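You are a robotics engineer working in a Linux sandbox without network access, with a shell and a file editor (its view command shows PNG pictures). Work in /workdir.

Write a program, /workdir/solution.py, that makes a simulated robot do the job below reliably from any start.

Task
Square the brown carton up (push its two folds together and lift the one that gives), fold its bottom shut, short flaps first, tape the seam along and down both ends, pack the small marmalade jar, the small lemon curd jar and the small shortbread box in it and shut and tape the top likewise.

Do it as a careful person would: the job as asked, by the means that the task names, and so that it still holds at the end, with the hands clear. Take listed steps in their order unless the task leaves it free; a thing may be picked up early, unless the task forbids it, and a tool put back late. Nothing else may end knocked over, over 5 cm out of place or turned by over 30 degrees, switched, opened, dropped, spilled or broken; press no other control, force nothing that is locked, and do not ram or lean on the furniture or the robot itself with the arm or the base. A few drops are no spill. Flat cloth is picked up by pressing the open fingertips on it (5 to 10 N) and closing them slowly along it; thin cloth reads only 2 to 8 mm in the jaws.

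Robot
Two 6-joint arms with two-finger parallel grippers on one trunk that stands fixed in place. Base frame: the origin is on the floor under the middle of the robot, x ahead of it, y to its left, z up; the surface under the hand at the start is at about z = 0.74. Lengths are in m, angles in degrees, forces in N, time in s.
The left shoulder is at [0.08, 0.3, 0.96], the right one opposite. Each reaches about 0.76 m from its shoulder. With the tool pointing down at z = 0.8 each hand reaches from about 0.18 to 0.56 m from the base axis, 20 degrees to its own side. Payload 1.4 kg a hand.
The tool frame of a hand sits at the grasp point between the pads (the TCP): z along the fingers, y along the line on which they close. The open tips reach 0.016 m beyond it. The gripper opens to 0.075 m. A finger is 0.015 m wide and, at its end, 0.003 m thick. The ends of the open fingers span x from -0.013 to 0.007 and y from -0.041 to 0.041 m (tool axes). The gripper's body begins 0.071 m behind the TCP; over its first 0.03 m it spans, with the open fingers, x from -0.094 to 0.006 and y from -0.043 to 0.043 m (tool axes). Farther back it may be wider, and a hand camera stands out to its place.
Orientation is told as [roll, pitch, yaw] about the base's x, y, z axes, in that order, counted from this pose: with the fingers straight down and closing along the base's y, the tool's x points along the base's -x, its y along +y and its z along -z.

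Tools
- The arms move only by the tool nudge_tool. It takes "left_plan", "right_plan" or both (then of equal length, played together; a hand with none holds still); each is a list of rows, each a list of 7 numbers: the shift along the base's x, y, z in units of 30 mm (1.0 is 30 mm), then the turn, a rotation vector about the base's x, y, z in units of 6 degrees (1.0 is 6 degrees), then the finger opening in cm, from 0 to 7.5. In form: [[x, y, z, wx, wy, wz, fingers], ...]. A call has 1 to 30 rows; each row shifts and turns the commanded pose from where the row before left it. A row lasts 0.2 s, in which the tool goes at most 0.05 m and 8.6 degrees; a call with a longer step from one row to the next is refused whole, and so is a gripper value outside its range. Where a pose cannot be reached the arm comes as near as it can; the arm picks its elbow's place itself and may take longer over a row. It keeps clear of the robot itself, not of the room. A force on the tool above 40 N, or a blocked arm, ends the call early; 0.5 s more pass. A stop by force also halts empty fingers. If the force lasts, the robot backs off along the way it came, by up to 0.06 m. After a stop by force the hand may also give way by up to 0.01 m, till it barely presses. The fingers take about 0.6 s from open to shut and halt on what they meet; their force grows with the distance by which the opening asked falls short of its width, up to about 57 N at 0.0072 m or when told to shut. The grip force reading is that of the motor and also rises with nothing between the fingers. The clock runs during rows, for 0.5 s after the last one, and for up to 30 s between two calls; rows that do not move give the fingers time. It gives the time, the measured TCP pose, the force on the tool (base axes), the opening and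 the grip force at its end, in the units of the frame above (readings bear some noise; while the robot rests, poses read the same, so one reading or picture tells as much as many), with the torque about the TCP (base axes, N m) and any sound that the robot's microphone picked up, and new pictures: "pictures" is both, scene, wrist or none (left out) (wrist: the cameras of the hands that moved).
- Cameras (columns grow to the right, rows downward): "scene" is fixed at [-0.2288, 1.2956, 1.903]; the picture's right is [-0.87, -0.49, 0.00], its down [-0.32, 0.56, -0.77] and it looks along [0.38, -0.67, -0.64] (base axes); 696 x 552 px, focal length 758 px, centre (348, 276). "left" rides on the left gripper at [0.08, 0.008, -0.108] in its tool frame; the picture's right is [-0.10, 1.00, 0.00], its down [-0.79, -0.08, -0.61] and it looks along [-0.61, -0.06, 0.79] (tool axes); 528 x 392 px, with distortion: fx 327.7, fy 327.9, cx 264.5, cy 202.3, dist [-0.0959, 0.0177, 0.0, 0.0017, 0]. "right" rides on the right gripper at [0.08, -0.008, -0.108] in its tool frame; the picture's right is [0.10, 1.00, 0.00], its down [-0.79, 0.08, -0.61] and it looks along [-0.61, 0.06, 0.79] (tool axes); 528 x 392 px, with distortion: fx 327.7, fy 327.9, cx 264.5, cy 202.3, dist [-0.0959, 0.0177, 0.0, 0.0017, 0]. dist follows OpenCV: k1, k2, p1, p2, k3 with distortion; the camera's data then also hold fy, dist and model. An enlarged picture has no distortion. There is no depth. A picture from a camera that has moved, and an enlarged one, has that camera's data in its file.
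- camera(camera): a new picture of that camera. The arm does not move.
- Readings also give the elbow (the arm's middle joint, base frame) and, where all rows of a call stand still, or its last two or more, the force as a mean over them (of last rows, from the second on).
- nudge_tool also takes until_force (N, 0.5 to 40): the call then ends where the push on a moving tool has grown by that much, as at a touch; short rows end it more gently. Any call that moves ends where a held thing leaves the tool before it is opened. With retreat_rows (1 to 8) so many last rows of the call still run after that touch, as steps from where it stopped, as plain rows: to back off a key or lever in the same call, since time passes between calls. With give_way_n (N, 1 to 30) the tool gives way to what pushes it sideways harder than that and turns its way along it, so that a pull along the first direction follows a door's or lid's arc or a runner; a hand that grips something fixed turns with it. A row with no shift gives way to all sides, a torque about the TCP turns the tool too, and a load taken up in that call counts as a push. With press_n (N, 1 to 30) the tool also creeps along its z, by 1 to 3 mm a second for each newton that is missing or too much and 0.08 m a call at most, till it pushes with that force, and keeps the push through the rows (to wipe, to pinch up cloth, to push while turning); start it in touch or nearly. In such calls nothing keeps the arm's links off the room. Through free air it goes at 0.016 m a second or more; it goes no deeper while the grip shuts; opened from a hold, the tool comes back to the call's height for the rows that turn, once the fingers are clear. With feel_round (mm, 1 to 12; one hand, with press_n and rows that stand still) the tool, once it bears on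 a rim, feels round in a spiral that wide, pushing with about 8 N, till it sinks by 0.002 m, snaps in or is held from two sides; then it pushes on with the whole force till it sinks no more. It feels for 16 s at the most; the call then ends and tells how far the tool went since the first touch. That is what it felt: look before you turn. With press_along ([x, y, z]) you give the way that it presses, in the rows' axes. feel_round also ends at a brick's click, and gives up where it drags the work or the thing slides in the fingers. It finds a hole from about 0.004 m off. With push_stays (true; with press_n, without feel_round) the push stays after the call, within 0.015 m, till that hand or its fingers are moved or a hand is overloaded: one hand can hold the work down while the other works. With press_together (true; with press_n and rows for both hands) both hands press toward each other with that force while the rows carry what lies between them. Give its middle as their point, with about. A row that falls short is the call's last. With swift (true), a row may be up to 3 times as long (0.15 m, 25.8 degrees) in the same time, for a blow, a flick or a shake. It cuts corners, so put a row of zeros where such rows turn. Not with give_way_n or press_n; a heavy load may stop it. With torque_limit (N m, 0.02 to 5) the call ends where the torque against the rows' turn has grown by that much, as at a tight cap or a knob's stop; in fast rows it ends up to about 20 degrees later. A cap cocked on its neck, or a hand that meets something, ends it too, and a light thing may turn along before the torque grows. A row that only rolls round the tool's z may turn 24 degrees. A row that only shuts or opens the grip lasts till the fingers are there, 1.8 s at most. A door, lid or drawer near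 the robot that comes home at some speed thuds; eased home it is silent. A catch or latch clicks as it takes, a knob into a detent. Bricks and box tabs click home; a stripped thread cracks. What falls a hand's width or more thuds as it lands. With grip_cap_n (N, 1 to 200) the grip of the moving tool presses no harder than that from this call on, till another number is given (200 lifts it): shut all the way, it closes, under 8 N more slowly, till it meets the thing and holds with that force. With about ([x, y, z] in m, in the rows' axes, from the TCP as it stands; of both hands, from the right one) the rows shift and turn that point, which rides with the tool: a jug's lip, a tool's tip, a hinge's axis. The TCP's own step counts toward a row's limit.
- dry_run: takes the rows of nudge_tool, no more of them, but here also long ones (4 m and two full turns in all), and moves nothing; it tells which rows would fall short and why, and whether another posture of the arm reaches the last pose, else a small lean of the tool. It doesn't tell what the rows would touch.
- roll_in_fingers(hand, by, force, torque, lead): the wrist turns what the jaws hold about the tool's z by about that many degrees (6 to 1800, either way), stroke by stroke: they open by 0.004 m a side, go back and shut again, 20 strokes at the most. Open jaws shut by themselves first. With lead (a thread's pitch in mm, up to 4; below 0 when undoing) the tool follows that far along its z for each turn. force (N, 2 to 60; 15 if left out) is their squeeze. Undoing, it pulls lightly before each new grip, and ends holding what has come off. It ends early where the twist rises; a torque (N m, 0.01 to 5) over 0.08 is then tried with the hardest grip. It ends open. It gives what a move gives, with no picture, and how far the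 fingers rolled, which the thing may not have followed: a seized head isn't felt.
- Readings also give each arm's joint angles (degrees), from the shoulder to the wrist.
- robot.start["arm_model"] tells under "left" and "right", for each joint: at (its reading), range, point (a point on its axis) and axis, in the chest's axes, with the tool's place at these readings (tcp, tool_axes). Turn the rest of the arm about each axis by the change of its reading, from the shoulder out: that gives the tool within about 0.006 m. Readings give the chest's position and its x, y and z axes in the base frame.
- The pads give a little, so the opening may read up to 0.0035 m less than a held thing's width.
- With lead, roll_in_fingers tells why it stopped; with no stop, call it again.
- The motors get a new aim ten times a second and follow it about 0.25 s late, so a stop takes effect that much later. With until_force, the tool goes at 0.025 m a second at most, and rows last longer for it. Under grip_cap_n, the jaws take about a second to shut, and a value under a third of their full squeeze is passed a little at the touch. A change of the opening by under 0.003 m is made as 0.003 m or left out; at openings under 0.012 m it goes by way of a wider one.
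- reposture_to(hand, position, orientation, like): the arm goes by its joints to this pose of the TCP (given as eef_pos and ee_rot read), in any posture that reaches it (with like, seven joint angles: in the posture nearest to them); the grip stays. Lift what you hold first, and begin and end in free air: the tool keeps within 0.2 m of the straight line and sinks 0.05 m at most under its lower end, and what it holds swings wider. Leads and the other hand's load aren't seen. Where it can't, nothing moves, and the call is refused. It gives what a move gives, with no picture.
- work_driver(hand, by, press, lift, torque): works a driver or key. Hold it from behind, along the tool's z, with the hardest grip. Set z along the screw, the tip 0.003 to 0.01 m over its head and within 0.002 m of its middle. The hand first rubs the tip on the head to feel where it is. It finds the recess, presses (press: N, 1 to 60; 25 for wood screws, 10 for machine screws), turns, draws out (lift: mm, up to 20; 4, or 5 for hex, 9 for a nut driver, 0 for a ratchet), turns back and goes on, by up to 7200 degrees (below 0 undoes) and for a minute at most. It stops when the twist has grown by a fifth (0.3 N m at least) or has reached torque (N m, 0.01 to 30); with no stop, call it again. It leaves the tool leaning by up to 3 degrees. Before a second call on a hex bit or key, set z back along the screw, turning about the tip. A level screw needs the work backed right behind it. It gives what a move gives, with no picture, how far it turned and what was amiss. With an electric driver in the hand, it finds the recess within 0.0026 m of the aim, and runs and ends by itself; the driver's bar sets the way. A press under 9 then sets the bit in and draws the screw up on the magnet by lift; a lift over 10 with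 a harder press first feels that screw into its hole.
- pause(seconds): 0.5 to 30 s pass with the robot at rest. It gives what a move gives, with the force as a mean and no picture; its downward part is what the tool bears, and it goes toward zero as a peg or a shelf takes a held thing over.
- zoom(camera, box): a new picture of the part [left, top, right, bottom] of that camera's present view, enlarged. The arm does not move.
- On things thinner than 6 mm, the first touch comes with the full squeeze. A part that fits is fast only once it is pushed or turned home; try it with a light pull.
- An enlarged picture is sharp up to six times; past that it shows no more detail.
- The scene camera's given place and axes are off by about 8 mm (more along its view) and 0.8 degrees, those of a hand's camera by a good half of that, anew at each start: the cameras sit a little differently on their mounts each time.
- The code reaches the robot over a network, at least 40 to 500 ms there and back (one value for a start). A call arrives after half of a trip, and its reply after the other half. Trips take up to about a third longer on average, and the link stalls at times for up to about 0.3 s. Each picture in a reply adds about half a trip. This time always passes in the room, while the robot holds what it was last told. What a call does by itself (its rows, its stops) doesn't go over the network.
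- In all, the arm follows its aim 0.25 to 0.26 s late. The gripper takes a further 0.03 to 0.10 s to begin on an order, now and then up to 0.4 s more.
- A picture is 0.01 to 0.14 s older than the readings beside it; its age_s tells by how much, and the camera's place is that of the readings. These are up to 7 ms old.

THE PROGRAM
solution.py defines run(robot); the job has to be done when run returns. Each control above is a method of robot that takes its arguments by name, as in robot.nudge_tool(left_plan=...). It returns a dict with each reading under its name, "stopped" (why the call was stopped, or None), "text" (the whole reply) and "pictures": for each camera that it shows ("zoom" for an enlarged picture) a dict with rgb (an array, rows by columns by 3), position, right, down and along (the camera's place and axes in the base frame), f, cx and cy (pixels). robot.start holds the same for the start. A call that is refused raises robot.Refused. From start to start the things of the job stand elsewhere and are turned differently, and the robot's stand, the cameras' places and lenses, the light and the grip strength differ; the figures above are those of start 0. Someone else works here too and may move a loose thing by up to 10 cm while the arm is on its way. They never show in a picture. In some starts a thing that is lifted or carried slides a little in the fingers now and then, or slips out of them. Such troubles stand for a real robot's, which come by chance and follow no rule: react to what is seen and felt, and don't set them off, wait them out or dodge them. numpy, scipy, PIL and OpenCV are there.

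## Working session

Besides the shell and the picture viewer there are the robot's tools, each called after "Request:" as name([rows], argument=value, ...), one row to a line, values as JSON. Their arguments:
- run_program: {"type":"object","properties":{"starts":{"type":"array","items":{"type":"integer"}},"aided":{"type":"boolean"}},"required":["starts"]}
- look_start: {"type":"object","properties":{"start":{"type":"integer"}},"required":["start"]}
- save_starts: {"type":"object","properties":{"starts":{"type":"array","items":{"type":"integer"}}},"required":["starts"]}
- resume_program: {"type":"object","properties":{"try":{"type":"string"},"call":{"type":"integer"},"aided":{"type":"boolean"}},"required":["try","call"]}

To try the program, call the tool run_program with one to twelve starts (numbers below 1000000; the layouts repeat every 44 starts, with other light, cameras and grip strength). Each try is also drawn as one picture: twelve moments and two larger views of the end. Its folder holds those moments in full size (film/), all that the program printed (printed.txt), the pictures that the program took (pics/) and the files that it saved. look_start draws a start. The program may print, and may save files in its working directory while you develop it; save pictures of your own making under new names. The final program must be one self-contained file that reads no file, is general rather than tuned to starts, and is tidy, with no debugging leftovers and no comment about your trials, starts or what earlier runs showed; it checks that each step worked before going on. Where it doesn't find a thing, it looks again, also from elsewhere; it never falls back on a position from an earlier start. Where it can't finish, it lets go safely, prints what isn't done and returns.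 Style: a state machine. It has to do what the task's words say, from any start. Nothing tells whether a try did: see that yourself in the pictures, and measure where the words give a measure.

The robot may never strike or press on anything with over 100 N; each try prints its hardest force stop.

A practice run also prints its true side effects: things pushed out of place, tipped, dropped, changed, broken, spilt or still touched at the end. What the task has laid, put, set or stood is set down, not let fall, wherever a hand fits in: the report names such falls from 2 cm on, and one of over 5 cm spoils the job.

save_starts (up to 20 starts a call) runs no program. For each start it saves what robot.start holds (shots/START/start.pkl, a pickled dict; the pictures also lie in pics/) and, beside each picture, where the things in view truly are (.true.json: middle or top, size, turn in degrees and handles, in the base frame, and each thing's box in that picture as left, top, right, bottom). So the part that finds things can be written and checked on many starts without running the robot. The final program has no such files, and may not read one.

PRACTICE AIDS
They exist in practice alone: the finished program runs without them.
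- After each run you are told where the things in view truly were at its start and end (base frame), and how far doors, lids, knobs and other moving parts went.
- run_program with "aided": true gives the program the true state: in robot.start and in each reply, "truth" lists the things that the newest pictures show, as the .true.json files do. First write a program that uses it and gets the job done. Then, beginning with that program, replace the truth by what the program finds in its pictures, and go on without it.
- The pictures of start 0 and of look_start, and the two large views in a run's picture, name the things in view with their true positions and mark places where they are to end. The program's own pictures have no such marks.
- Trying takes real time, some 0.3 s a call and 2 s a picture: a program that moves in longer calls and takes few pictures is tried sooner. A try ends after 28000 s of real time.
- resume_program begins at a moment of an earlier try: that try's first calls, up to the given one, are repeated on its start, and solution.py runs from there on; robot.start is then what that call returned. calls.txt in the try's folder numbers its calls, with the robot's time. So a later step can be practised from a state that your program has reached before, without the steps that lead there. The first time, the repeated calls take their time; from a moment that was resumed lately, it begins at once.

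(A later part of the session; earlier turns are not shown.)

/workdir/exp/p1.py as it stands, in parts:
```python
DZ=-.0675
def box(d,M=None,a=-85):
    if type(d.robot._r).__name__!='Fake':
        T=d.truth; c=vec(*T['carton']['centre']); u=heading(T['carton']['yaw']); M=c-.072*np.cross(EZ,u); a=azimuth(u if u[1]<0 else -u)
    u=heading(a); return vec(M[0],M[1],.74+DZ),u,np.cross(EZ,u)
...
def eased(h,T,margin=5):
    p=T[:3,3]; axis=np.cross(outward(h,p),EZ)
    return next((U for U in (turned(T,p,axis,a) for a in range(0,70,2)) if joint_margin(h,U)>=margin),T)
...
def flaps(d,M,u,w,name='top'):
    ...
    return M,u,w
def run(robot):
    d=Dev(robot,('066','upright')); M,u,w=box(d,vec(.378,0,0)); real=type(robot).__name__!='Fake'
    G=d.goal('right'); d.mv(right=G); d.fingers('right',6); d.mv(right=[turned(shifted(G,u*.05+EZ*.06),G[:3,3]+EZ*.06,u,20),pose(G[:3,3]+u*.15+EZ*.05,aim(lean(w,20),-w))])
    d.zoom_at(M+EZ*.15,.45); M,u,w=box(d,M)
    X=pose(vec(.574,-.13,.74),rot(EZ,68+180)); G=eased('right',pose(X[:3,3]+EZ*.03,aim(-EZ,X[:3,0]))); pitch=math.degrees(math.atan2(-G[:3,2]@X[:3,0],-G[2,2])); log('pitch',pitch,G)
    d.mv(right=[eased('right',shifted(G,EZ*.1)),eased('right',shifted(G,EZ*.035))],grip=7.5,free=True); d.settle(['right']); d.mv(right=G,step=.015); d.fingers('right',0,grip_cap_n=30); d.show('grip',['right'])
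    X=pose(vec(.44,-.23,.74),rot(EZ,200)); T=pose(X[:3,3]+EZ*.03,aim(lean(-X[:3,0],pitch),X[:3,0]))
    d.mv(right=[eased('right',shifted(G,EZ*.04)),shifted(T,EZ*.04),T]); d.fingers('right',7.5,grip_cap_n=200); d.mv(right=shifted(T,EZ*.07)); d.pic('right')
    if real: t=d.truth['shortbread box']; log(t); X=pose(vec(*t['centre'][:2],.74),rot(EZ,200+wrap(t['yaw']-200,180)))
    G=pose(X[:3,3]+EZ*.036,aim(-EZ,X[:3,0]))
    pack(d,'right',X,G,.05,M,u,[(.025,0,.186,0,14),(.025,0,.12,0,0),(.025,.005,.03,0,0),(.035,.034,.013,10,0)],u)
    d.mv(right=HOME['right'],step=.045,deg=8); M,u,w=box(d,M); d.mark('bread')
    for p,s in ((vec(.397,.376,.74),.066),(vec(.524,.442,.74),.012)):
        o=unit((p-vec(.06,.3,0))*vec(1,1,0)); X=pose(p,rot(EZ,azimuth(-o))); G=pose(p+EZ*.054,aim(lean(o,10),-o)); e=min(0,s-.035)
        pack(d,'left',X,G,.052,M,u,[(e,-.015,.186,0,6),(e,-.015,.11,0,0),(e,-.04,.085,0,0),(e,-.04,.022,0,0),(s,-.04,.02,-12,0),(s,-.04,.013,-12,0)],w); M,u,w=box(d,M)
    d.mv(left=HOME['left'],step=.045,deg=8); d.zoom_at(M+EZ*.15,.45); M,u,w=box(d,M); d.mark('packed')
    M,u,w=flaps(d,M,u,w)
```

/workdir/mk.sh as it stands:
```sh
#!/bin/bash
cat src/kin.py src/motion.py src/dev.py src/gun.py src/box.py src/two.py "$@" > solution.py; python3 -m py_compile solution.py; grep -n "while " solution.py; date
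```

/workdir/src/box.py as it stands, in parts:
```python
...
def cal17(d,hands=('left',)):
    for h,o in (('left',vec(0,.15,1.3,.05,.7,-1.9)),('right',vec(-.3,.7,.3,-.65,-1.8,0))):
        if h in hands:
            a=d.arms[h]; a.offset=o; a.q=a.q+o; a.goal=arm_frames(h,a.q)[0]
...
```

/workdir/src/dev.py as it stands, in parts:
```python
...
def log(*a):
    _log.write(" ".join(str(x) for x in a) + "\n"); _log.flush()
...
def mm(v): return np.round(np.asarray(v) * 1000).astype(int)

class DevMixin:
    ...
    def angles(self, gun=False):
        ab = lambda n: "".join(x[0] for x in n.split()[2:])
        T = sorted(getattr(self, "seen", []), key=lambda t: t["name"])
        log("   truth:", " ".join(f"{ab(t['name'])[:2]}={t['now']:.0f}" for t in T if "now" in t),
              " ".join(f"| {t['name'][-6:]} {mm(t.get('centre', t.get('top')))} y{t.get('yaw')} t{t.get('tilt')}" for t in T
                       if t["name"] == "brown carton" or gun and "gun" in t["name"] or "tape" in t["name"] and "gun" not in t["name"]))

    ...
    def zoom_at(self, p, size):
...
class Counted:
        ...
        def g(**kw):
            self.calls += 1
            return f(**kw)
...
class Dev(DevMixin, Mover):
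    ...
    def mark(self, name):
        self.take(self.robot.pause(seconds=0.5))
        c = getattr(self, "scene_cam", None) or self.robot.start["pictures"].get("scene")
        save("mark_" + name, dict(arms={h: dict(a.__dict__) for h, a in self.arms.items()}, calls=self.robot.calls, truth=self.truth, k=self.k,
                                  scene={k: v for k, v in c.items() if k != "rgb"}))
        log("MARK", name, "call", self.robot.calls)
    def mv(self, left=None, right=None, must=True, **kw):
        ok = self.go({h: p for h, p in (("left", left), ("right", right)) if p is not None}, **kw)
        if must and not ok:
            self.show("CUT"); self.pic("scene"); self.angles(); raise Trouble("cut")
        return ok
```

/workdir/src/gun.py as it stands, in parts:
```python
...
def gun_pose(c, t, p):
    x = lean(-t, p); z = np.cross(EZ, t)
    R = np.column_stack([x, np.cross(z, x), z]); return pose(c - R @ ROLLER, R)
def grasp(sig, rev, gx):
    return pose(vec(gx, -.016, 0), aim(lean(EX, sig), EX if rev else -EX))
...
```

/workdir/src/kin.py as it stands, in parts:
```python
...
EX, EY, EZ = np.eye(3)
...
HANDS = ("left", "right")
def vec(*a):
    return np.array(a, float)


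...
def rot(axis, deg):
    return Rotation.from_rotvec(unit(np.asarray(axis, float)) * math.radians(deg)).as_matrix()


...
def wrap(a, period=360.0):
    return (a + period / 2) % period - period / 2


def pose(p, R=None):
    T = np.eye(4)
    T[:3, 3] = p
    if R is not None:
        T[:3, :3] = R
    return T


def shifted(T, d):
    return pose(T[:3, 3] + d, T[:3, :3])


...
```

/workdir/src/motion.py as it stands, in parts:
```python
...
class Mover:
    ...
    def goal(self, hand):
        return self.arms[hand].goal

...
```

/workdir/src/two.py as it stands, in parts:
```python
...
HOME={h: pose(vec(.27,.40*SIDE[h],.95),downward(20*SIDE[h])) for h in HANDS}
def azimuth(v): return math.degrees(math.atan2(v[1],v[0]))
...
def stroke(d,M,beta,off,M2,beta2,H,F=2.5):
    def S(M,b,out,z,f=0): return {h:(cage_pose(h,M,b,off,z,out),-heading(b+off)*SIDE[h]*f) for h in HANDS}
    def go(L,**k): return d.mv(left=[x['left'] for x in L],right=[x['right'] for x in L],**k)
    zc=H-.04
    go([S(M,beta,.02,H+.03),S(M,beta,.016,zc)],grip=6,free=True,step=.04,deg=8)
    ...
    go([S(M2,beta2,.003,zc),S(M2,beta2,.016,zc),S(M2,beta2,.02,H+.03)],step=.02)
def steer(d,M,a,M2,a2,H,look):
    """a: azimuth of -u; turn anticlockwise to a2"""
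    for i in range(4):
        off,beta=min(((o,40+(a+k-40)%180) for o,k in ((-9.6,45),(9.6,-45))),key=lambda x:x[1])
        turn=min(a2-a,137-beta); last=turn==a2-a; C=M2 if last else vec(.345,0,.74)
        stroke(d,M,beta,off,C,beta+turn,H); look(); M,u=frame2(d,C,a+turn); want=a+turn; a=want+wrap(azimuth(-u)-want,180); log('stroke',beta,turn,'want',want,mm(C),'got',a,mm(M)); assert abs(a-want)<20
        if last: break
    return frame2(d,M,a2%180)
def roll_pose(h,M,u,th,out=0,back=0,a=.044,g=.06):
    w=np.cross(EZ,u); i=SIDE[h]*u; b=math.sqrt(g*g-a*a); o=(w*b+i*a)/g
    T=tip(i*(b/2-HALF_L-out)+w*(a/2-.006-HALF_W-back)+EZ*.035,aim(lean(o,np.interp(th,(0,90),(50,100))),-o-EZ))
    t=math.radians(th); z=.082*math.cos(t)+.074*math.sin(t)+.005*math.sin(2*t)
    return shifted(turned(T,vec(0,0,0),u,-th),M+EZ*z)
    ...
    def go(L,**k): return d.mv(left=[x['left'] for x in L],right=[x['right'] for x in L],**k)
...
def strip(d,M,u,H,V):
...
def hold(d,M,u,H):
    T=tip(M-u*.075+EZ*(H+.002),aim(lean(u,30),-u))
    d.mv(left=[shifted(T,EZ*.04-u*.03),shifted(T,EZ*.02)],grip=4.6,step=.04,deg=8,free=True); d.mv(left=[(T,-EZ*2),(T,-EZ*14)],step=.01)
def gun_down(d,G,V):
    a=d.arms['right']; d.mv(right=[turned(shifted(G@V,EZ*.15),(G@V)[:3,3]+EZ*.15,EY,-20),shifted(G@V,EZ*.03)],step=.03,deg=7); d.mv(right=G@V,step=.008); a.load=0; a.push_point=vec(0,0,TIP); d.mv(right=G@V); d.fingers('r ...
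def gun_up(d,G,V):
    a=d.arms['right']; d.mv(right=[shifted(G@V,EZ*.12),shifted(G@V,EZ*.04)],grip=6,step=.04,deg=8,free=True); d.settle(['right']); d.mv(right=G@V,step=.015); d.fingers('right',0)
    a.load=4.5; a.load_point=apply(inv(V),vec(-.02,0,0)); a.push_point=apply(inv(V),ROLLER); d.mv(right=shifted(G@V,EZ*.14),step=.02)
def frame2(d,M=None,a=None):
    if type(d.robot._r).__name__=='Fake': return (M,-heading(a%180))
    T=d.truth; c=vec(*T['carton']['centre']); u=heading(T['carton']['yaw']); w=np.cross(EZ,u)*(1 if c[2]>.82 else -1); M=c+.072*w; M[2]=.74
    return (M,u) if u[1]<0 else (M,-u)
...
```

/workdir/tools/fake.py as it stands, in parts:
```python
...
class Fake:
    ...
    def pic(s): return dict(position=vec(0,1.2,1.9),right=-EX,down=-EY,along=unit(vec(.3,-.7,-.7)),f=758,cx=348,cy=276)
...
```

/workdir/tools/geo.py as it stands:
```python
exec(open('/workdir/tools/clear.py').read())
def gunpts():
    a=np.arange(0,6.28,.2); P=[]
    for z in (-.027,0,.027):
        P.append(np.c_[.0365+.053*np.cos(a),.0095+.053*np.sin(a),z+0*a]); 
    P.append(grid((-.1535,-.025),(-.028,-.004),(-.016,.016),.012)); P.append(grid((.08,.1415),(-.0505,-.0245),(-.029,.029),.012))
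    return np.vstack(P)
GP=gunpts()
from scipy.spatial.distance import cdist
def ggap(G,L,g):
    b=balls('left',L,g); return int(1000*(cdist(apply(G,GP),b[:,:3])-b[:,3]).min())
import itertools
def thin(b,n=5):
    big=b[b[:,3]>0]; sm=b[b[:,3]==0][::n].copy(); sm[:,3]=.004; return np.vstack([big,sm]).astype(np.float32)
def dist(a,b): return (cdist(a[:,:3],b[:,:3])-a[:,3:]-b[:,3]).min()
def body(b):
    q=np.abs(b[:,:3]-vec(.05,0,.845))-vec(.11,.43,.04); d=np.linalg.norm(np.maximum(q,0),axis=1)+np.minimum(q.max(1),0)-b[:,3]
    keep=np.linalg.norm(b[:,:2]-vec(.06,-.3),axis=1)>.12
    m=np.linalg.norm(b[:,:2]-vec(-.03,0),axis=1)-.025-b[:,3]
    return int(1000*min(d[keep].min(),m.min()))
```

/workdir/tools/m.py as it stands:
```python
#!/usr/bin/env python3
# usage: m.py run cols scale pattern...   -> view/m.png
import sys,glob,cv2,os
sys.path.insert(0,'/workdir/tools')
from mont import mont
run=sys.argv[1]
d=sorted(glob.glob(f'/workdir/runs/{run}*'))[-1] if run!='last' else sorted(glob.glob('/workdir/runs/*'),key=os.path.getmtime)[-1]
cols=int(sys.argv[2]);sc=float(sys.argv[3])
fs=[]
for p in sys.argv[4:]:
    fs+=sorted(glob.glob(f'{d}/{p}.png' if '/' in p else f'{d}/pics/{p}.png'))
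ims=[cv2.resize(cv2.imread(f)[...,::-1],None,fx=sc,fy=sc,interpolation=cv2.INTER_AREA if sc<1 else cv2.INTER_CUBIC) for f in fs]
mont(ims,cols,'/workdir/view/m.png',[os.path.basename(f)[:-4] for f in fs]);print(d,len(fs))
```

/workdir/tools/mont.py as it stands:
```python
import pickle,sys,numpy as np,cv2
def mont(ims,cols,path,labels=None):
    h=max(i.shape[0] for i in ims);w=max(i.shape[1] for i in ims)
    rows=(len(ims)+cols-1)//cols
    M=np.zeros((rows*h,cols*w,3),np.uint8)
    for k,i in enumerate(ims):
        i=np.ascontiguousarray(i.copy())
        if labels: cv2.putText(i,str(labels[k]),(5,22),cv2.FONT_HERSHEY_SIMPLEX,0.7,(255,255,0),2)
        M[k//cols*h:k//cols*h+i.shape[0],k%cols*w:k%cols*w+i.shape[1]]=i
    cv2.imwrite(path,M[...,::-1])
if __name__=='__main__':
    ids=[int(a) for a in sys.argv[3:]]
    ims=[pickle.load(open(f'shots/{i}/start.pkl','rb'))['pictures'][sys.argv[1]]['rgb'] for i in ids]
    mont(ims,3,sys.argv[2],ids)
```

View /workdir/view/m.png

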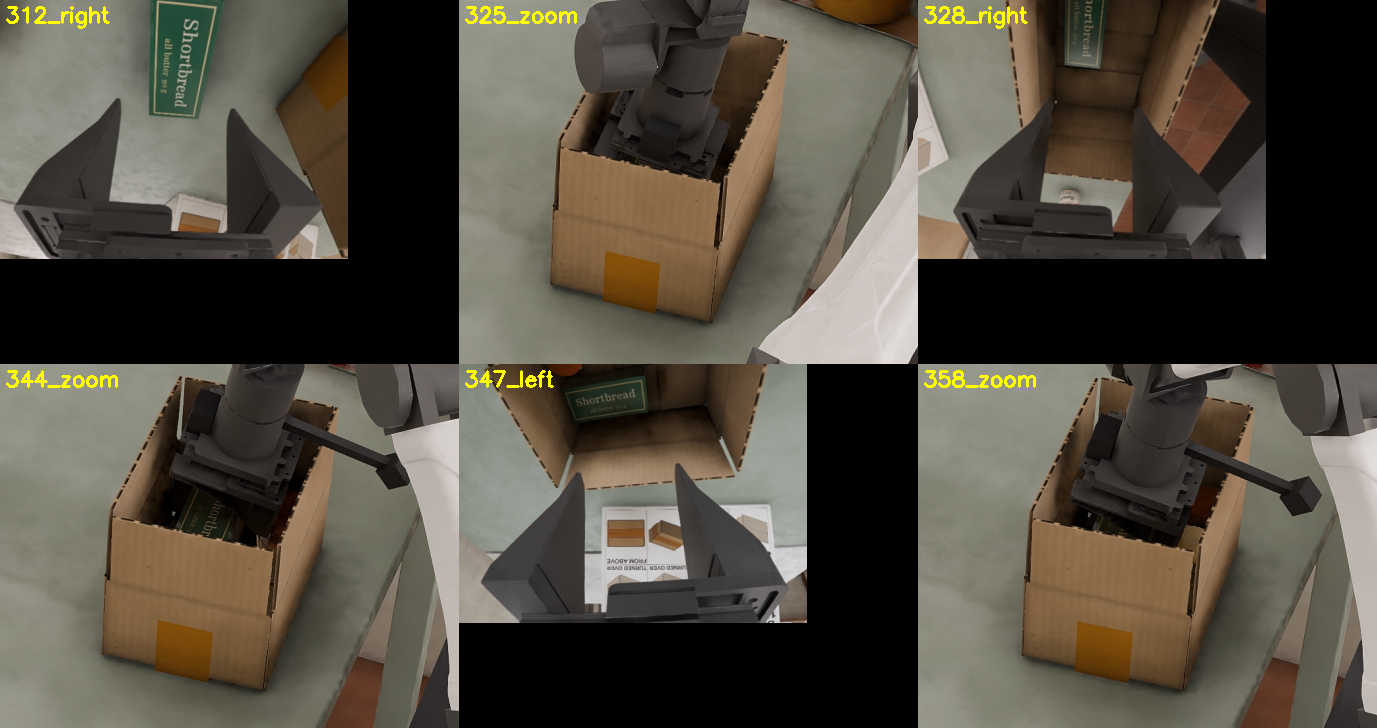

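```bash
cd /workdir && tail -3 runs/067*/calls.txt && python3 - <<'E'
s=open('src/two.py').read()
a=s.index("def steer("); b=s.index("def roll_pose(")
s=s[:a]+'''def steer(d,M,a,M2,a2,H,look,F=2.5,X=.345):
    """a: azimuth of -u; turn anticlockwise to a2"""
    for i in range(5):
        off,beta=min(((o,35+(a+k-35)%180) for o,k in ((-9.6,45),(9.6,-45))),key=lambda x:x[1])
        turn=min(a2-a,137-beta); last=turn==a2-a; C=M2 if last else vec(X,0,.74)
        stroke(d,M,beta,off,C,beta+turn,H,F); look(); M,u=frame2(d,C,a+turn); want=a+turn; a=want+wrap(azimuth(-u)-want,180); log('stroke',beta,turn,'want',want,mm(C),'got',a,mm(M)); assert abs(a-want)<30
        if abs(a-a2)<8: break
    return frame2(d,M,a2%180)
'''+s[b:]
s=s.replace("def go(L,**k): return d.mv(left=[x['left'] for x in L],right=[x['right'] for x in L],**k)\n    zc","def go(L,**k): return d.mv(left=[x['left'] for x in L],right=[x['right'] for x in L],through=True,**k)\n    zc")
open('src/two.py','w').write(s)
s=open('exp/p1.py').read()
s=s[:s.index("def run(")]+'''def run(robot):
    d=Dev(robot); cal17(d,HANDS); real=type(robot).__name__!='Fake'; d.robot.calls=303
    d.mv(left=[eased('left',shifted(d.goal('left'),EZ*z+EX*min(z*.1,.02))) for z in (.04,.1,.18)] if real else HOME['left'],grip_cap_n=200); d.mv(left=HOME['left'],right=HOME['right'],step=.045,deg=8); d.pic('scene'); M,u,w=box(d,vec(.378,0,0)); d.mark('packed')
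    M,u,w=flaps(d,M,u,w); M=M-EZ*DZ; H=.0965; G=pose(vec(.359,-.414,.769),rot(EZ,178)); V=grasp(0,1,-.045); t=-u
    def look(): d.zoom_at(M+EZ*.08,.5); d.angles(1)
    d.mv(right=HOME['right'],step=.045,deg=8); gun_up(d,G,V); d.mv(right=gun_pose(M-t*.22+EZ*(H+.04),t,5)@V,step=.035,deg=7); d.mark('near')
    strip(d,M,u,H,V); look(); gun_down(d,G,V); d.mv(left=HOME['left'],right=HOME['right'],step=.045,deg=8); look(); d.mark('one'); M,u=frame2(d,M,110)
    M,u=steer(d,M,azimuth(-u),vec(.385,-.04,.74),288,H,look,4,.37); d.mv(left=HOME['left'],right=HOME['right'],step=.045,deg=8); look(); d.mark('round'); t=-u
    if real: g=d.truth['red tape gun']; G=pose(vec(*g['centre']),rot(EZ,g['yaw']))
    gun_up(d,G,V); hold(d,M,u,H); d.mv(right=gun_pose(M-t*.22+EZ*(H+.04),t,5)@V,step=.035,deg=7)
    strip(d,M,u,H,V); look(); gun_down(d,G,V); d.mv(left=HOME['left'],right=HOME['right'],step=.045,deg=8); look(); d.mark('two')
'''
open('exp/p2.py','w').write(s)
E
./mk.sh exp/p2.py; python3 tools/fake.py
```

```text
302 522.8 s nudge_tool
303 524.1 s nudge_tool
304 524.3 s camera
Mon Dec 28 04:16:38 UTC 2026
t=122 {'r': 27} gap 11 body 113 z 179 strip:578 run:672 
t=129 {'l': 14} gap 2 body 53 z 59 strip:579 run:672 
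t=220 {'r': 29} gap 10 body 112 z 179 strip:578 run:676 
t=226 {'l': 14} gap 2 body 58 z 62 strip:579 run:676 
end t 254
```

Request:
resume_program(try="067_start17", call=303, aided=true)

```text
start 17: the program crashed; ended at 575 s after 28 calls; force stops 0; side effects: none; picture: runs/068_start17/film.png
truly, at the start (base frame, m): brown carton middle [0.421, 0.073, 0.742], turned -95.0 degrees; small marmalade jar middle [0.397, 0.376, 0.771], turned 36.0 degrees; brown carton inside top [0.382, 0.076, 0.813], turned -95.0 degrees; small lemon curd jar middle [0.524, 0.442, 0.771], turned 104.0 degrees; small shortbread box middle [0.574, -0.13, 0.76], turned 68.0 degrees; brown carton back bottom flap middle [0.329, -0.06, 0.751], turned to 0.0 degrees (shut 90.0, open 0.0); brown carton left bottom flap middle [0.346, 0.109, 0.748], turned to 0.0 degrees (shut 90.0, open 0.0); brown carton back wall middle [0.41, -0.067, 0.751], turned to 178.0 degrees (shut 90.0, open 0.0); brown carton front bottom flap middle [0.34, 0.079, 0.742], turned to 0.0 degrees (shut 90.0, open 0.0); brown carton left wall middle [0.424, 0.103, 0.748], turned to 2.0 degrees (shut 90.0, open 0.0); brown carton back top flap middle [0.491, -0.073, 0.751], turned to 0.0 degrees (shut 90.0, open 0.0); brown carton left top flap middle [0.501, 0.097, 0.748], turned to 0.0 degrees (shut 90.0, open 0.0); brown carton front top flap middle [0.502, 0.066, 0.742], turned to 0.0 degrees (shut 90.0, open 0.0); red tape gun middle [0.532, -0.289, 0.769], turned 3.0 degrees
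truly, at the end (base frame, m): brown carton middle [0.352, 0.002, 0.787], turned 72.0 degrees; small lemon curd jar middle [0.519, 0.439, 0.771], turned 101.0 degrees; small shortbread box middle [0.429, -0.064, 0.767], turned 73.0 degrees; brown carton left top flap middle [0.39, -0.116, 0.865], turned to -1.0 degrees (shut 90.0, open 0.0); brown carton right top flap middle [0.442, 0.044, 0.829], turned to 90.0 degrees (shut 90.0, open 0.0); brown carton right wall middle [0.452, 0.079, 0.787], turned to 88.3 degrees (shut 90.0, open 0.0); brown carton front top flap middle [0.353, 0.002, 0.869], turned to 1.2 degrees (shut 90.0, open 0.0); brown carton left wall middle [0.39, -0.115, 0.787], turned to 88.3 degrees (shut 90.0, open 0.0); brown carton back top flap middle [0.489, -0.038, 0.869], turned to 1.4 degrees (shut 90.0, open 0.0); brown carton right bottom flap middle [0.442, 0.044, 0.745], turned to 89.7 degrees (shut 90.0, open 0.0); brown carton back wall middle [0.49, -0.038, 0.787], turned to 91.7 degrees (shut 90.0, open 0.0); brown carton front bottom flap middle [0.386, -0.009, 0.742], turned to 90.0 degrees (shut 90.0, open 0.0); red tape gun middle [0.359, -0.414, 0.769], turned 178.0 degrees; carton leaflet middle [0.8, 0.104, 0.873], turned -92.0 degrees
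truly, parts that move: brown carton back bottom flap turns from 90 (shut) to 0 (open) degrees: 0 at the start, 0 to 90 on the way, 90 at the end; brown carton left bottom flap turns from 90 (shut) to 0 (open) degrees: 0 at the start, 0 to 89.8 on the way, 89.7 at the end; brown carton back wall turns from 90 (shut) to 0 (open) degrees: 178 at the start, 91.6 to 178 on the way, 91.7 at the end; brown carton front bottom flap turns from 90 (shut) to 0 (open) degrees: 0 at the start, 0 to 90.1 on the way, 90 at the end; brown carton left wall turns from 90 (shut) to 0 (open) degrees: 2 at the start, 2 to 88.4 on the way, 88.3 at the end; brown carton back top flap turns from 90 (shut) to 0 (open) degrees: 0 at the start, 0 to 1.8 on the way, 1.4 at the end; brown carton left top flap turns from 90 (shut) to 0 (open) degrees: 0 at the start, -1 to 0 on the way, -1 at the end; brown carton front top flap turns from 90 (shut) to 0 (open) degrees: 0 at the start, 0 to 1.2 on the way, 1.2 at the end
Traceback (most recent call last):
  File "solution.py", line 669, in run
    M,u,w=flaps(d,M,u,w); M=M-EZ*DZ; H=.0965; G=pose(vec(.359,-.414,.769),rot(EZ,178)); V=grasp(0,1,-.045); t=-u
          ~~~~~^^^^^^^^^
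  File "solution.py", line 642, in flaps
    d.mv(left=[shifted(H(0),-H(0)[:3,2]*.07)],grip=5,free=True); d.settle(l,.003,1)
    ~~~~^^^^^^^^^^^^^^^^^^^^^^^^^^^^^^^^^^^^^^^^^^^^^^^^^^^^^^^
  File "solution.py", line 430, in mv
    ok = self.go({h: p for h, p in (("left", left), ("right", right)) if p is not None}, **kw)
  File "solution.py", line 326, in go
    self.arms[h].joints(T)
    ~~~~~~~~~~~~~~~~~~~^^^
  File "solution.py", line 208, in joints
    raise Trouble(f"the {self.hand} hand cannot reach {np.round(T[:3, 3], 3)}")
<run_path>.Trouble: the left hand cannot reach [0.53  0.103 0.904]
```

```bash
cd /workdir && ./L | cut -c1-200; ls runs/068*/pics | grep png | tr '\n' ' '
```

```text
MARK packed call 307
held 540.1/183 l tip=[268 407 923] e=[ -2   7 -11] de=[1 1 1] F=[-5 -4 -2] w=0.0
held 540.1/183 r tip=[462 -37 861] e=[ 4  0 -7] de=[ 0 -1  0] F=[-1 -2  8] w=2.7
   truth: bb=90 bt=2 bw=92 fb=90 ft=1 lb=90 lt=-1 rb=90 rt=-0 rw=88 | carton [318 -11 787] y94.0 t90
L100 549.0/210 l tip=[433  46 819] e=[ 1  5 -7] de=[ 0 -1  2] F=[-7  3  4] w=0.0
L100 549.0/210 r tip=[462 -37 861] e=[ 4  0 -7] de=[ 0 -1  0] F=[-2 -2  8] w=2.7
   truth: bb=90 bt=2 bw=92 fb=90 ft=1 lb=90 lt=-1 lw=88 rb=90 rt=101 rw=88 | carton [318 -11 787] y94.0 t90
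free 559.9/234 l tip=[431 134 903] e=[ 1  3 -4] de=[1 0 1] F=[ 6 -3 -1] w=0.0
free 559.9/234 r tip=[ 449 -198  893] e=[-2  1 -5] de=[0 0 1] F=[-6 -2 -2] w=60.2
   truth: bb=90 bt=2 bw=92 fb=90 ft=1 lb=90 lt=-1 rb=90 rt=51 rw=88 | carton [352   4 787] y74.0 t90
135 568.0/247 l tip=[409  85 800] e=[ 1  4 -1] de=[1 0 1] F=[-2  1  6] w=42.8
135 568.0/247 r tip=[ 449 -199  894] e=[-1 -1 -4] de=[0 0 0] F=[-5 -1 -2] w=60.2
   truth: bb=90 bt=2 bw=92 fb=90 ft=1 lb=90 lt=-1 lw=88 rb=90 rt=128 rw=88 | carton [353   5 787] y74.0 t90
squeezed 570.6/254 l tip=[413  90 795] e=[3 1 8] de=[1 0 0] F=[ 0 -3  7] w=10.9
squeezed 570.6/254 r tip=[ 450 -199  894] e=[-1 -1 -4] de=[0 0 0] F=[-4 -1 -2] w=60.2
   truth: bb=90 bt=1 bw=92 fb=90 ft=1 lb=90 lt=-1 lw=88 rb=90 rt=165 rw=88 | carton [352   2 787] y72.0 t90
out 573.3/260 l tip=[418 118 892] e=[  1   2 -10] de=[1 0 1] F=[ 0  0 -5] w=60.5
out 573.3/260 r tip=[ 450 -200  895] e=[-1 -1 -4] de=[0 0 0] F=[-4 -1 -2] w=60.2
   truth: bb=90 bt=1 bw=92 fb=90 ft=1 lb=90 lt=-1 lw=88 rb=90 rt=90 rw=88 | carton [352   2 787] y72.0 t90
MARK over call 331
365_scene.png 372_zoom.png 376_zoom.png 382_zoom.png 386_zoom.png 388_zoom.png 390_zoom.png 
```

```bash
cd /workdir; cat tools/clear.py; cat exp/c1.py; cat tools/ba2.py; ls runs | tr '\n' ' '; ls runs/031*/ runs/031*/pics | head -50
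```

```text
import sys; sys.path.insert(0,'/workdir/src')
exec(open('/workdir/src/kin.py').read()); exec(open('/workdir/src/motion.py').read()); exec(open('/workdir/src/gun.py').read()); exec(open('/workdir/src/box.py').read())
np.set_printoptions(precision=3,suppress=True,linewidth=200)
def grid(x,y,z,s=.006):
    g=[np.linspace(a,b,max(2,int(abs(b-a)/s)+1)) if a!=b else [a] for a,b in (x,y,z)]
    return np.stack(np.meshgrid(*g,indexing='ij'),-1).reshape(-1,3)
ZS=[-.06,-.05,-.04,-.02,0,.016]
def gripper(g=0,skip=0):
    P=[]
    for z in np.arange(.016-skip,-.06,-.004):
        x0=np.interp(z,ZS,[-.098,-.098,-.068,-.04,-.02,-.006]); t=np.interp(z,ZS,[.026,.023,.02,.012,.008,.003])
        for s in (1,-1): P.append(grid((x0,.007),(s*g/2,s*(g/2+t)),(z,z)))
    P.append(grid((-.094,.006),(-.045,.045),(-.085,-.06),.008))
    a=np.arange(0,6.28,.25)
    for z in np.arange(-.085,-.2,-.01): P.append(np.c_[-.044+.031*np.cos(a),.031*np.sin(a),z+0*a])
    P.append(grid((.069,.101),(-.024,.024),(-.141,-.105),.008)); P.append(grid((-.02,.07),(-.012,.012),(-.133,-.117),.008))
    return np.vstack(P)
def boxdist(P,T,half):
    q=np.abs((P-T[:3,3])@T[:3,:3])-half
    return (np.linalg.norm(np.maximum(q,0),axis=1)+np.minimum(q.max(1),0)).min()
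def panels(M,u,ph,zc=.856):
    """left,right,front,back flaps + walls"""
    w=np.cross(EZ,u); out={}
    for n,o,half,dist,hz,phi in (('l',-u,.067,.102,.0415,ph[0]),('r',u,.067,.102,.0415,ph[1]),('f',-w,.099,.072,.0455,ph[2]),('b',w,.099,.072,.0455,ph[3])):
        a=np.cross(EZ,o); c=vec(M[0],M[1],zc)+o*dist; d=EZ*math.cos(math.radians(phi))-o*math.sin(math.radians(phi))
        out['w'+n]=(pose(c,np.c_[a,EZ,np.cross(a,EZ)]),vec(half+.003,hz,.002))
        out[n]=(pose(c+EZ*hz+d*.0355,np.c_[a,d,np.cross(a,d)]),vec(half,.0355,.002))
    return out
def clear(T,pan,g=0,skip=0,P=None):
    P=apply(T,gripper(g,skip) if P is None else P); return {k:int(1000*boxdist(P,*v)) for k,v in pan.items()}
def between(A,B,g=0):
    from scipy.spatial import cKDTree
    return int(1000*cKDTree(apply(A,gripper(g))).query(apply(B,gripper(g)))[0].min())
def balls(h,T,g=0):
    q=solve_arm(h,T)[0]; _,P,A=arm_frames(h,q); o=A[4]*SIDE[h]; up=unit(P[3]-P[4]); B=[]
    def cap(a,b,r):
        for t in np.linspace(0,1,max(2,int(np.linalg.norm(b-a)/.015))): B.append([*(a+t*(b-a)),r])
    cap(P[4]+o*.045+up*.008,P[4]+o*.075+up*.008,.042); cap(P[3]-A[3]*.015,P[3]+A[3]*.015,.042); cap(P[3]+o*.03,P[4]+o*.02,.04); cap(P[2],P[3],.036); cap(P[1],P[2],.04)
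    G=apply(T,gripper(g)[::2]); return np.vstack([B,np.c_[G,np.zeros(len(G))]])
def gap(L,R,gl=0,gr=0):
    from scipy.spatial.distance import cdist
    a,b=balls('left',L,gl),balls('right',R,gr); return int(1000*(cdist(a[:,:3],b[:,:3])-a[:,3:]-b[:,3]).min())
def cal_poses(h,n,seed):
    g=np.random.default_rng(seed); out=[]; s=SIDE[h]
    for _ in range(5000):
        p=vec(g.uniform(.27,.40),s*g.uniform(.13,.36),g.uniform(.88,1.0))
        R=rot(EZ,-s*g.uniform(-20,50))@rot(EY,-g.uniform(-15,40))@rot(EX,g.uniform(-40,40))@downward(g.uniform(-60,60)*(1.6 if len(out)%4==3 else 1))
        T=pose(p,R); cam=apply(T,vec(.085,0,-.125)); wr=apply(T,WRIST_IN_TOOL)
        if joint_margin(h,T)>12 and cam[0]>.17 and cam[2]>.95 and s*cam[1]>.07 and s*wr[1]>.12: out.append(T)
        if len(out)==n: break
    return out
def run(robot):
    d=Dev(robot); n=26; P={h:cal_poses(h,n,i) for i,h in enumerate(HANDS)}; data=[]
    for i in range(n):
        try: d.go({h:P[h][i] for h in HANDS},step=.045,deg=8,rest=2,free=True,pictures='wrist')
        except Trouble as e: log(i,e); continue
        data.append({k:v for k,v in d.last.items() if k!='text'}); data[-1]['way']={h:d.arms[h].way.copy() for h in HANDS}
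    d.mv(left=AWAY,right=pose(vec(.12,-.58,.96),downward(-75)),step=.045,deg=8)
    sc=[d.pic('scene'),d.zoom_at(vec(.45,0,.74),.7),d.zoom_at(vec(.7,.1,.85),.6)]
    save('cal',dict(data=data,scene=sc,truth=d.truth,start={k:v for k,v in robot.start.items() if k!='text'}))
import sys,pickle,time; sys.path.insert(0,'/workdir/src')
from kin import *
np.set_printoptions(precision=2,suppress=True,linewidth=180)
inv=np.linalg.inv
def tw(p): return pose(p[:3],from_rotvec(p[3:6]))
def gravity(h,q):
    T,P,A=arm_frames(h,q); ms=[(1.0,(P[1]+P[2])/2,2),(.9,(P[2]+P[3])/2,3),(.4,P[3],3),(.4,(P[3]+P[4])/2,4),(.35,P[4],5),(.7,apply(T,vec(-.035,0,-.085)),6)]
    t=np.zeros(6)
    for m,c,n in ms:
        t[:n]+=(np.cross(c-P[:n],-9.81*m*EZ)*A[:n]).sum(1)
    return t
def triang(C,vi,ti,x):
    r=np.einsum('nij,nj->ni',C[vi,:3,:3],np.c_[x,np.ones(len(x))]); r/=np.linalg.norm(r,axis=1,keepdims=True)
    n=ti.max()+1; A=np.zeros((n,3,3)); b=np.zeros((n,3)); Q=np.eye(3)-r[:,:,None]*r[:,None]
    np.add.at(A,ti,Q+1e-5*np.eye(3)); np.add.at(b,ti,np.einsum('nij,nj->ni',Q,C[vi,:3,3])+1e-5*(C[vi,:3,3]+r))
    return np.linalg.solve(A,b[...,None])[...,0]
def solve(cams,sig,vi,ti,x,f,th=None,scales=(30,15,8,4,3,2,1.5,1,1,1,1,1),mean=None):
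    th=np.zeros(len(sig)) if th is None else th.copy(); mean=np.zeros(len(sig)) if mean is None else mean
    for it,sc in enumerate(scales):
        C=cams(th); D=np.zeros((len(C),6,len(sig)))
        for k in range(len(sig)):
            e=th.copy(); e[k]+=sig[k]*1e-3; C2=cams(e)
            D[:,:3,k]=(C2[:,:3,3]-C[:,:3,3])/(sig[k]*1e-3); S=C2[:,:3,:3]@C[:,:3,:3].transpose(0,2,1)
            D[:,3:,k]=np.c_[S[:,2,1],S[:,0,2],S[:,1,0]]/(sig[k]*1e-3)
        if it<6: X=triang(C,vi,ti,x)
        for inner in range(2):
            R=C[vi,:3,:3]; dd=X[ti]-C[vi,:3,3]; p=np.einsum('nji,nj->ni',R,dd); z=np.maximum(p[:,2],.05)
            r=(p[:,:2]/z[:,None]-x)*f[vi,None]; J=np.zeros((len(r),2,3)); J[:,0,0]=J[:,1,1]=1/z; J[:,:,2]=-p[:,:2]/z[:,None]**2
            JX=J@R.transpose(0,2,1)*f[vi,None,None]; e=np.linalg.norm(r,axis=1); w=(p[:,2]>.05)/(1+(e/sc)**2)/sc**2
            n=len(X); A=np.zeros((n,3,3)); g=np.zeros((n,3)); np.add.at(A,ti,w[:,None,None]*JX.transpose(0,2,1)@JX); np.add.at(g,ti,w[:,None]*np.einsum('nij,ni->nj',JX,r)); Ai=inv(A+np.eye(3)*10)
            if inner==0: X=X-np.einsum('nij,nj->ni',Ai,g); continue
            Jc=np.concatenate([-JX,np.cross(JX,dd[:,None,:])],2)@D[vi]
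            B=np.zeros((n,3,len(sig))); np.add.at(B,ti,w[:,None,None]*JX.transpose(0,2,1)@Jc)
            Jw=(Jc*np.sqrt(w)[:,None,None]).reshape(-1,len(sig)); AB=Ai@B
            H=Jw.T@Jw-B.reshape(-1,len(sig)).T@AB.reshape(-1,len(sig))+np.diag(sig**-2.); G=Jw.T@(r*np.sqrt(w)[:,None]).ravel()-np.einsum('nik,ni->k',AB,g)+(th-mean)/sig**2
            s=-np.linalg.solve(H,G); th=th+s; X=X-np.einsum('nij,nj->ni',Ai,g+B@s)
    return th,X,e,np.sqrt(np.diag(inv(H)))
def model(V,feats):
    for v in V:
        if v['h']!='scene': v['M']=inv(v['T'])@v['C']; v['tau']=gravity(v['h'],v['q']); v['F']=np.array([np.ones(6)]+[f(v) for f in feats])
    n=6*(2+len(feats))
    def cams(th):
        out=[]; S=tw(th[-6:])
        for v in V:
            if v['h']=='scene': out.append(pose(v['C'][:3,3]+S[:3,3],S[:3,:3]@v['C'][:3,:3])); continue
            p=th[:n] if v['h']=='left' else th[n:2*n]
            out.append(arm_frames(v['h'],v['q']+(p[6:].reshape(-1,6)*v['F']).sum(0))[0]@v['M']@tw(p[:6]))
        return np.array(out)
    one=np.r_[[.003]*3,[.4]*3,[2.]*6,[1.]*6*len(feats)]
    return cams,np.r_[one,one,[.008]*3,[.7]*3],n
if __name__=='__main__':
  for run in sys.argv[1:]:
    V,vi,ti,x=pickle.load(open(f'/tmp/{run}.trk','rb')); f=np.array([v['f'] for v in V]); th=None
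    for name,feats in (('offs',[]),('+flex',[lambda v:v['tau']]),('+lash',[lambda v:v['tau'],lambda v:np.tanh(v['tau']/.05)]),('+way',[lambda v:v['tau'],lambda v:np.tanh(v['tau']/.05),lambda v:v['way']])):
        t=time.time(); cams,sig,n=model(V,feats); th,X,e,sd=solve(cams,sig,vi,ti,x,f)
        print(run,name,'median',np.median(e).round(2),'p80',np.percentile(e,80).round(2),round(time.time()-t))
        for k in (0,1):
            p=th[k*n:k*n+n].reshape(-1,6).copy(); p[0,:3]*=1000; print('  ',' | '.join(str(r) for r in p))
004_start1 005_start1 006_start42 007_start42 008_start2 009_start2 010_start17 011_start17 011_start18 011_start33 012_start5 013_start17 014_start17 015_start17 016_start17 017_start17 018_start17 019_start17 020_start17 021_start17 022_start17 023_start17 024_start17 025_start17 026_start17 027_start17 028_start17 029_start17 030_start17 031_start17 031_start25 031_start3 032_start17 033_start17 034_start17 035_start17 036_start17 037_start17 038_start17 039_start17 040_start17 041_start17 042_start17 043_start17 044_start17 045_start17 046_start17 047_start17 048_start17 049_start17 050_start17 051_start17 052_start17 053_start17 054_start17 055_start17 056_start17 057_start17 058_start17 059_start17 060_start17 061_start17 062_start17 063_start17 064_start17 065_start17 066_start17 067_start17 068_start17 runs/031_start17/:
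cal.pkl
calls.txt
film
film.png
log.txt
pics
printed.txt
solution.py

runs/031_start17/pics:
000_left.json
000_left.png
000_right.json
000_right.png
000_scene.json
000_scene.png
001_left.json
001_left.png
001_right.json
001_right.png
002_left.json
002_left.png
002_right.json
002_right.png
004_left.json
004_left.png
004_right.json
004_right.png
005_left.json
005_left.png
005_right.json
005_right.png
007_left.json
007_left.png
007_right.json
007_right.png
008_left.json
008_left.png
008_right.json
008_right.png
010_left.json
010_left.png
010_right.json
010_right.png
011_left.json
011_left.png
011_right.json
011_right.png
013_left.json
```

```bash
cd /workdir && cat tools/ba.py; ls /tmp/*.trk; time python3 tools/ba2.py 031_start17 031_start25 031_start3; python3 tools/m.py 031_start25 4 0.66 '00[12457]_left' '00[12457]_right' '*_zoom'
```

```text
import sys,pickle,time,os; sys.path.insert(0,'/workdir/src')
from kin import *
from scipy.sparse import lil_matrix
np.set_printoptions(precision=2,suppress=True,linewidth=180)
def campose(c): return pose(c['position'],np.column_stack([c['right'],c['down'],c['along']]))
def norm(c,uv):
    K=np.array([[c['f'],0,c['cx']],[0,c.get('fy',c['f']),c['cy']],[0,0,1.]])
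    return cv2.undistortPointsIter((uv+.5).reshape(-1,1,2).astype(np.float64),K,np.array(c.get('dist',[0]*5),float),None,None,(1,10,0)).reshape(-1,2)
def views(run):
    D=pickle.load(open(f'/workdir/runs/{run}/cal.pkl','rb')); V=[]
    sift=cv2.SIFT_create(contrastThreshold=0.02)
    for h in HANDS:
        ims=np.array([r['pictures'][h]['rgb'].mean(2) for r in D['data']]); m=np.uint8(np.percentile(ims,90,axis=0)<110)
        m=cv2.dilate(cv2.morphologyEx(m,cv2.MORPH_CLOSE,np.ones((15,15),np.uint8)),np.ones((9,9),np.uint8)); m[:140]=0
        for r in D['data']:
            c=r['pictures'][h]; k,de=sift.detectAndCompute(cv2.cvtColor(c['rgb'],cv2.COLOR_RGB2GRAY),1-m)
            if len(k)<10: continue
            T=read_pose(r,h); V.append(dict(h=h,T=T,C=campose(c),q=solve_arm(h,T)[0],way=r['way'][h],x=norm(c,np.array([p.pt for p in k])-.25),de=np.sqrt(de/de.sum(1,keepdims=True)),f=c['f']))
    for c in D['scene']:
        k,de=sift.detectAndCompute(cv2.cvtColor(c['rgb'],cv2.COLOR_RGB2GRAY),None)
        V.append(dict(h='scene',C=campose(c),x=norm(c,np.array([p.pt for p in k])-.25),de=np.sqrt(de/de.sum(1,keepdims=True)),f=min(c['f'],600)))
    return V,D
def match(V):
    M=[]
    for i,a in enumerate(V):
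        for j,b in enumerate(V[:i]):
            S=a['de']@b['de'].T; o=np.argsort(-S,1)[:,:2]; n=np.arange(len(S)); dist=np.sqrt(np.maximum(2-2*S[n[:,None],o],0))
            ok=(dist[:,0]<.8*dist[:,1])&(S.argmax(0)[o[:,0]]==n); ia,ib=n[ok],o[ok,0]
            if len(ia)<8: continue
            ra=np.c_[a['x'][ia],np.ones(len(ia))]@a['C'][:3,:3].T; rb=np.c_[b['x'][ib],np.ones(len(ia))]@b['C'][:3,:3].T
            t=b['C'][:3,3]-a['C'][:3,3]
            if np.linalg.norm(t)<1e-3: continue
            nn=np.cross(t,ra); e=np.abs((nn*rb).sum(1))/np.linalg.norm(nn,axis=1)/np.linalg.norm(rb,axis=1)
            ok=e<.2; ia,ib=ia[ok],ib[ok]
            if len(ia)<8: continue
            E,inl=cv2.findEssentialMat(a['x'][ia],b['x'][ib],np.eye(3),cv2.RANSAC,.999,1.2/330)
            if inl is None or inl.sum()<8 or inl.mean()<.4: continue
            M+=[(i,p,j,q) for p,q in zip(ia[inl[:,0]>0],ib[inl[:,0]>0])]
    return M
def tracks(V,M):
    par={}
    def f(a):
        for _ in range(1000):
            if par.setdefault(a,a)==a: return a
            a=par[a]
    for i,p,j,q in M: par[f((i,p))]=f((j,q))
    G={}
    for a in list(par): G.setdefault(f(a),[]).append(a)
    G=[g for g in G.values() if len({a[0] for a in g})==len(g)]
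    vi=np.array([a[0] for g in G for a in g]); ti=np.array([k for k,g in enumerate(G) for a in g]); x=np.array([V[a[0]]['x'][a[1]] for g in G for a in g])
    return vi,ti,x
if __name__=='__main__':
    for run in sys.argv[1:]:
        t=time.time(); V,D=views(run); M=match(V); vi,ti,x=tracks(V,M); print(run,len(V),len(M),ti.max()+1,len(vi),time.time()-t); print(np.bincount(vi))
        for v in V: v.pop('de')
        pickle.dump((V,vi,ti,x),open(f'/tmp/{run}.trk','wb'))
/tmp/031_start17.trk
/tmp/031_start25.trk
/tmp/031_start3.trk
031_start17 offs median 0.69 p80 3.81 2
   [ 2.48  1.96  5.49  0.2   0.3  -0.28] | [ 0.31  0.78  0.88 -0.79  0.69 -2.18]
   [-1.35  4.35 -7.83 -0.35  0.12 -0.01] | [-0.81  0.26  1.46 -1.23 -1.74  0.1 ]
031_start17 +flex median 0.64 p80 3.47 3
   [ 1.9   1.43  7.28  0.22  0.5  -0.45] | [ 0.05  0.02  3.15  0.03  0.61 -2.44] | [-2.6   0.05 -0.44  0.98  0.82  3.18]
   [-1.46  3.87 -5.65 -0.27  0.16 -0.16] | [-0.49 -0.31  1.4  -0.75 -1.79  0.19] | [-2.6   0.07 -0.06  0.73  0.55 -0.17]
031_start17 +lash median 0.62 p80 3.3 3
   [ 2.94  1.63  6.64  0.14  0.27 -0.18] | [ 0.03  0.71  2.75  0.01  0.59 -2.11] | [-1.03  0.04 -0.46  0.87  0.89 -1.01] | [-1.03 -0.34  0.17  0.27 -0.04  0.54]
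   [-0.92  4.31 -5.73 -0.26  0.07 -0.05] | [-0.56  0.26  1.61 -0.64 -1.73 -0.  ] | [-1.03  0.05 -0.1   0.49  0.59 -1.25] | [-1.03 -0.45 -0.11  0.13 -0.01  0.23]
031_start17 +way median 0.43 p80 2.55 4
   [ 2.35  1.55  8.47  0.09  0.2  -0.08] | [-0.04  0.15  1.29  0.05  0.71 -1.92] | [-0.55  0.07 -0.13  0.69  0.65 -0.36] | [-0.55 -0.24  0.05  0.11  0.02  0.06] | [-0.17 -0.09 -0.02 -0.05 -0.21 -0.2 ]
   [-0.85  2.27 -3.65 -0.4   0.09  0.02] | [-0.26  0.68  0.3  -0.65 -1.76  0.02] | [-0.55  0.02  0.05  0.05  0.39 -0.47] | [-0.55 -0.11 -0.2   0.19  0.05 -0.05] | [-0.17 -0.05 -0.03 -0.07 -0.12 -0.14]
031_start25 offs median 0.71 p80 2.65 2
   [ -0.61  -0.18 -13.6   -0.2    0.03  -0.51] | [-1.43 -0.13  1.62  0.74  0.7  -2.74]
   [ 0.89  7.01 -4.92 -0.12  0.15 -0.17] | [ 1.42 -0.71  1.05 -2.83 -0.88  0.4 ]
031_start25 +flex median 0.61 p80 2.55 3
   [ -1.43  -0.79 -12.36  -0.18   0.1   -0.49] | [-1.39 -0.68  3.14  1.34  0.71 -2.8 ] | [-2.18  0.05 -0.36  0.88  0.31  1.89]
   [ 1.18  7.16 -4.21 -0.01  0.09 -0.25] | [ 1.29 -1.84  2.02 -2.86 -0.91  0.4 ] | [-2.18  0.11 -0.13  0.85  0.08  0.04]
031_start25 +lash median 0.58 p80 2.43 3
   [ -0.9   -1.08 -12.31  -0.23  -0.13  -0.2 ] | [-1.53 -0.18  2.95  1.19  0.72 -2.44] | [-0.66  0.05 -0.39  0.86  0.21 -0.45] | [-0.66 -0.37  0.41  0.21  0.08  0.33]
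   [ 1.27  6.01 -3.54 -0.09  0.03 -0.1 ] | [ 1.37 -0.93  1.57 -2.78 -0.89  0.14] | [-0.66  0.1  -0.1   0.53  0.38 -0.78] | [-0.66 -0.56  0.06  0.11 -0.01  0.22]
031_start25 +way median 0.41 p80 1.75 6
   [ -1.    -1.93 -10.93  -0.23  -0.23  -0.12] | [-1.55  0.21  0.73  1.6   0.79 -2.3 ] | [-0.31  0.04 -0.07  0.51  0.39  0.05] | [-0.31 -0.1   0.03  0.14  0.12  0.05] | [-0.17 -0.09 -0.04 -0.07 -0.1  -0.09]
   [ 1.75  4.01 -2.89 -0.24 -0.   -0.12] | [ 1.33  0.09  0.55 -2.67 -0.86  0.17] | [-0.31  0.03 -0.07  0.34  0.27 -0.31] | [-0.31 -0.13 -0.02  0.11  0.02  0.1 ] | [-0.18 -0.01 -0.02 -0.06 -0.11 -0.1 ]
031_start3 offs median 0.61 p80 2.51 3
   [ 2.14 -0.13  2.89 -0.21 -0.22 -0.4 ] | [-0.14  0.03  1.33 -0.28 -0.19 -0.99]
   [ 1.64  0.5  -8.86  0.47  0.07 -0.15] | [ 0.6   0.32  0.66 -0.35  0.9   0.26]
031_start3 +flex median 0.55 p80 2.28 3
   [ 1.15 -0.01  4.17 -0.16  0.02 -0.59] | [-0.23 -0.66  2.41  0.38 -0.22 -1.33] | [-1.93  0.06 -0.25  0.79  0.56  2.78]
   [ 1.37 -0.55 -7.89  0.42  0.12 -0.27] | [ 0.66 -0.31  1.09 -0.31  0.86  0.31] | [-1.93  0.07 -0.08  0.6   0.2   1.69]
031_start3 +lash median 0.53 p80 2.26 5
   [ 1.89 -0.26  4.06 -0.21 -0.18 -0.35] | [-0.24  0.02  2.09  0.43 -0.22 -1.03] | [-0.61  0.05 -0.29  0.76  0.57 -0.72] | [-0.61 -0.3   0.22  0.18  0.03  0.43]
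   [ 2.01 -0.81 -7.6   0.36  0.02 -0.18] | [ 0.56  0.19  1.09 -0.24  0.84  0.11] | [-0.61  0.05 -0.09  0.49  0.47 -0.72] | [-0.61 -0.26 -0.03  0.05 -0.02  0.44]
031_start3 +way median 0.37 p80 1.64 7
   [ 1.74 -0.5   4.34 -0.23 -0.23 -0.3 ] | [-0.22  0.36  0.24  0.65 -0.21 -0.93] | [-0.36  0.04  0.    0.35  0.53 -0.09] | [-0.36 -0.09 -0.12  0.14  0.06  0.06] | [-0.16 -0.06 -0.02 -0.07 -0.12 -0.11]
   [ 2.08 -2.22 -5.74  0.31  0.03 -0.13] | [ 0.64  0.51  0.18 -0.22  0.88  0.19] | [-0.36  0.01  0.02  0.15  0.06 -0.36] | [-0.36 -0.05 -0.14  0.15  0.1   0.09] | [-0.17 -0.03 -0.02 -0.06 -0.08 -0.12]
/workdir/runs/031_start25 12
real	0m44.381s
user	0m58.443s
sys	0m0.268s
```

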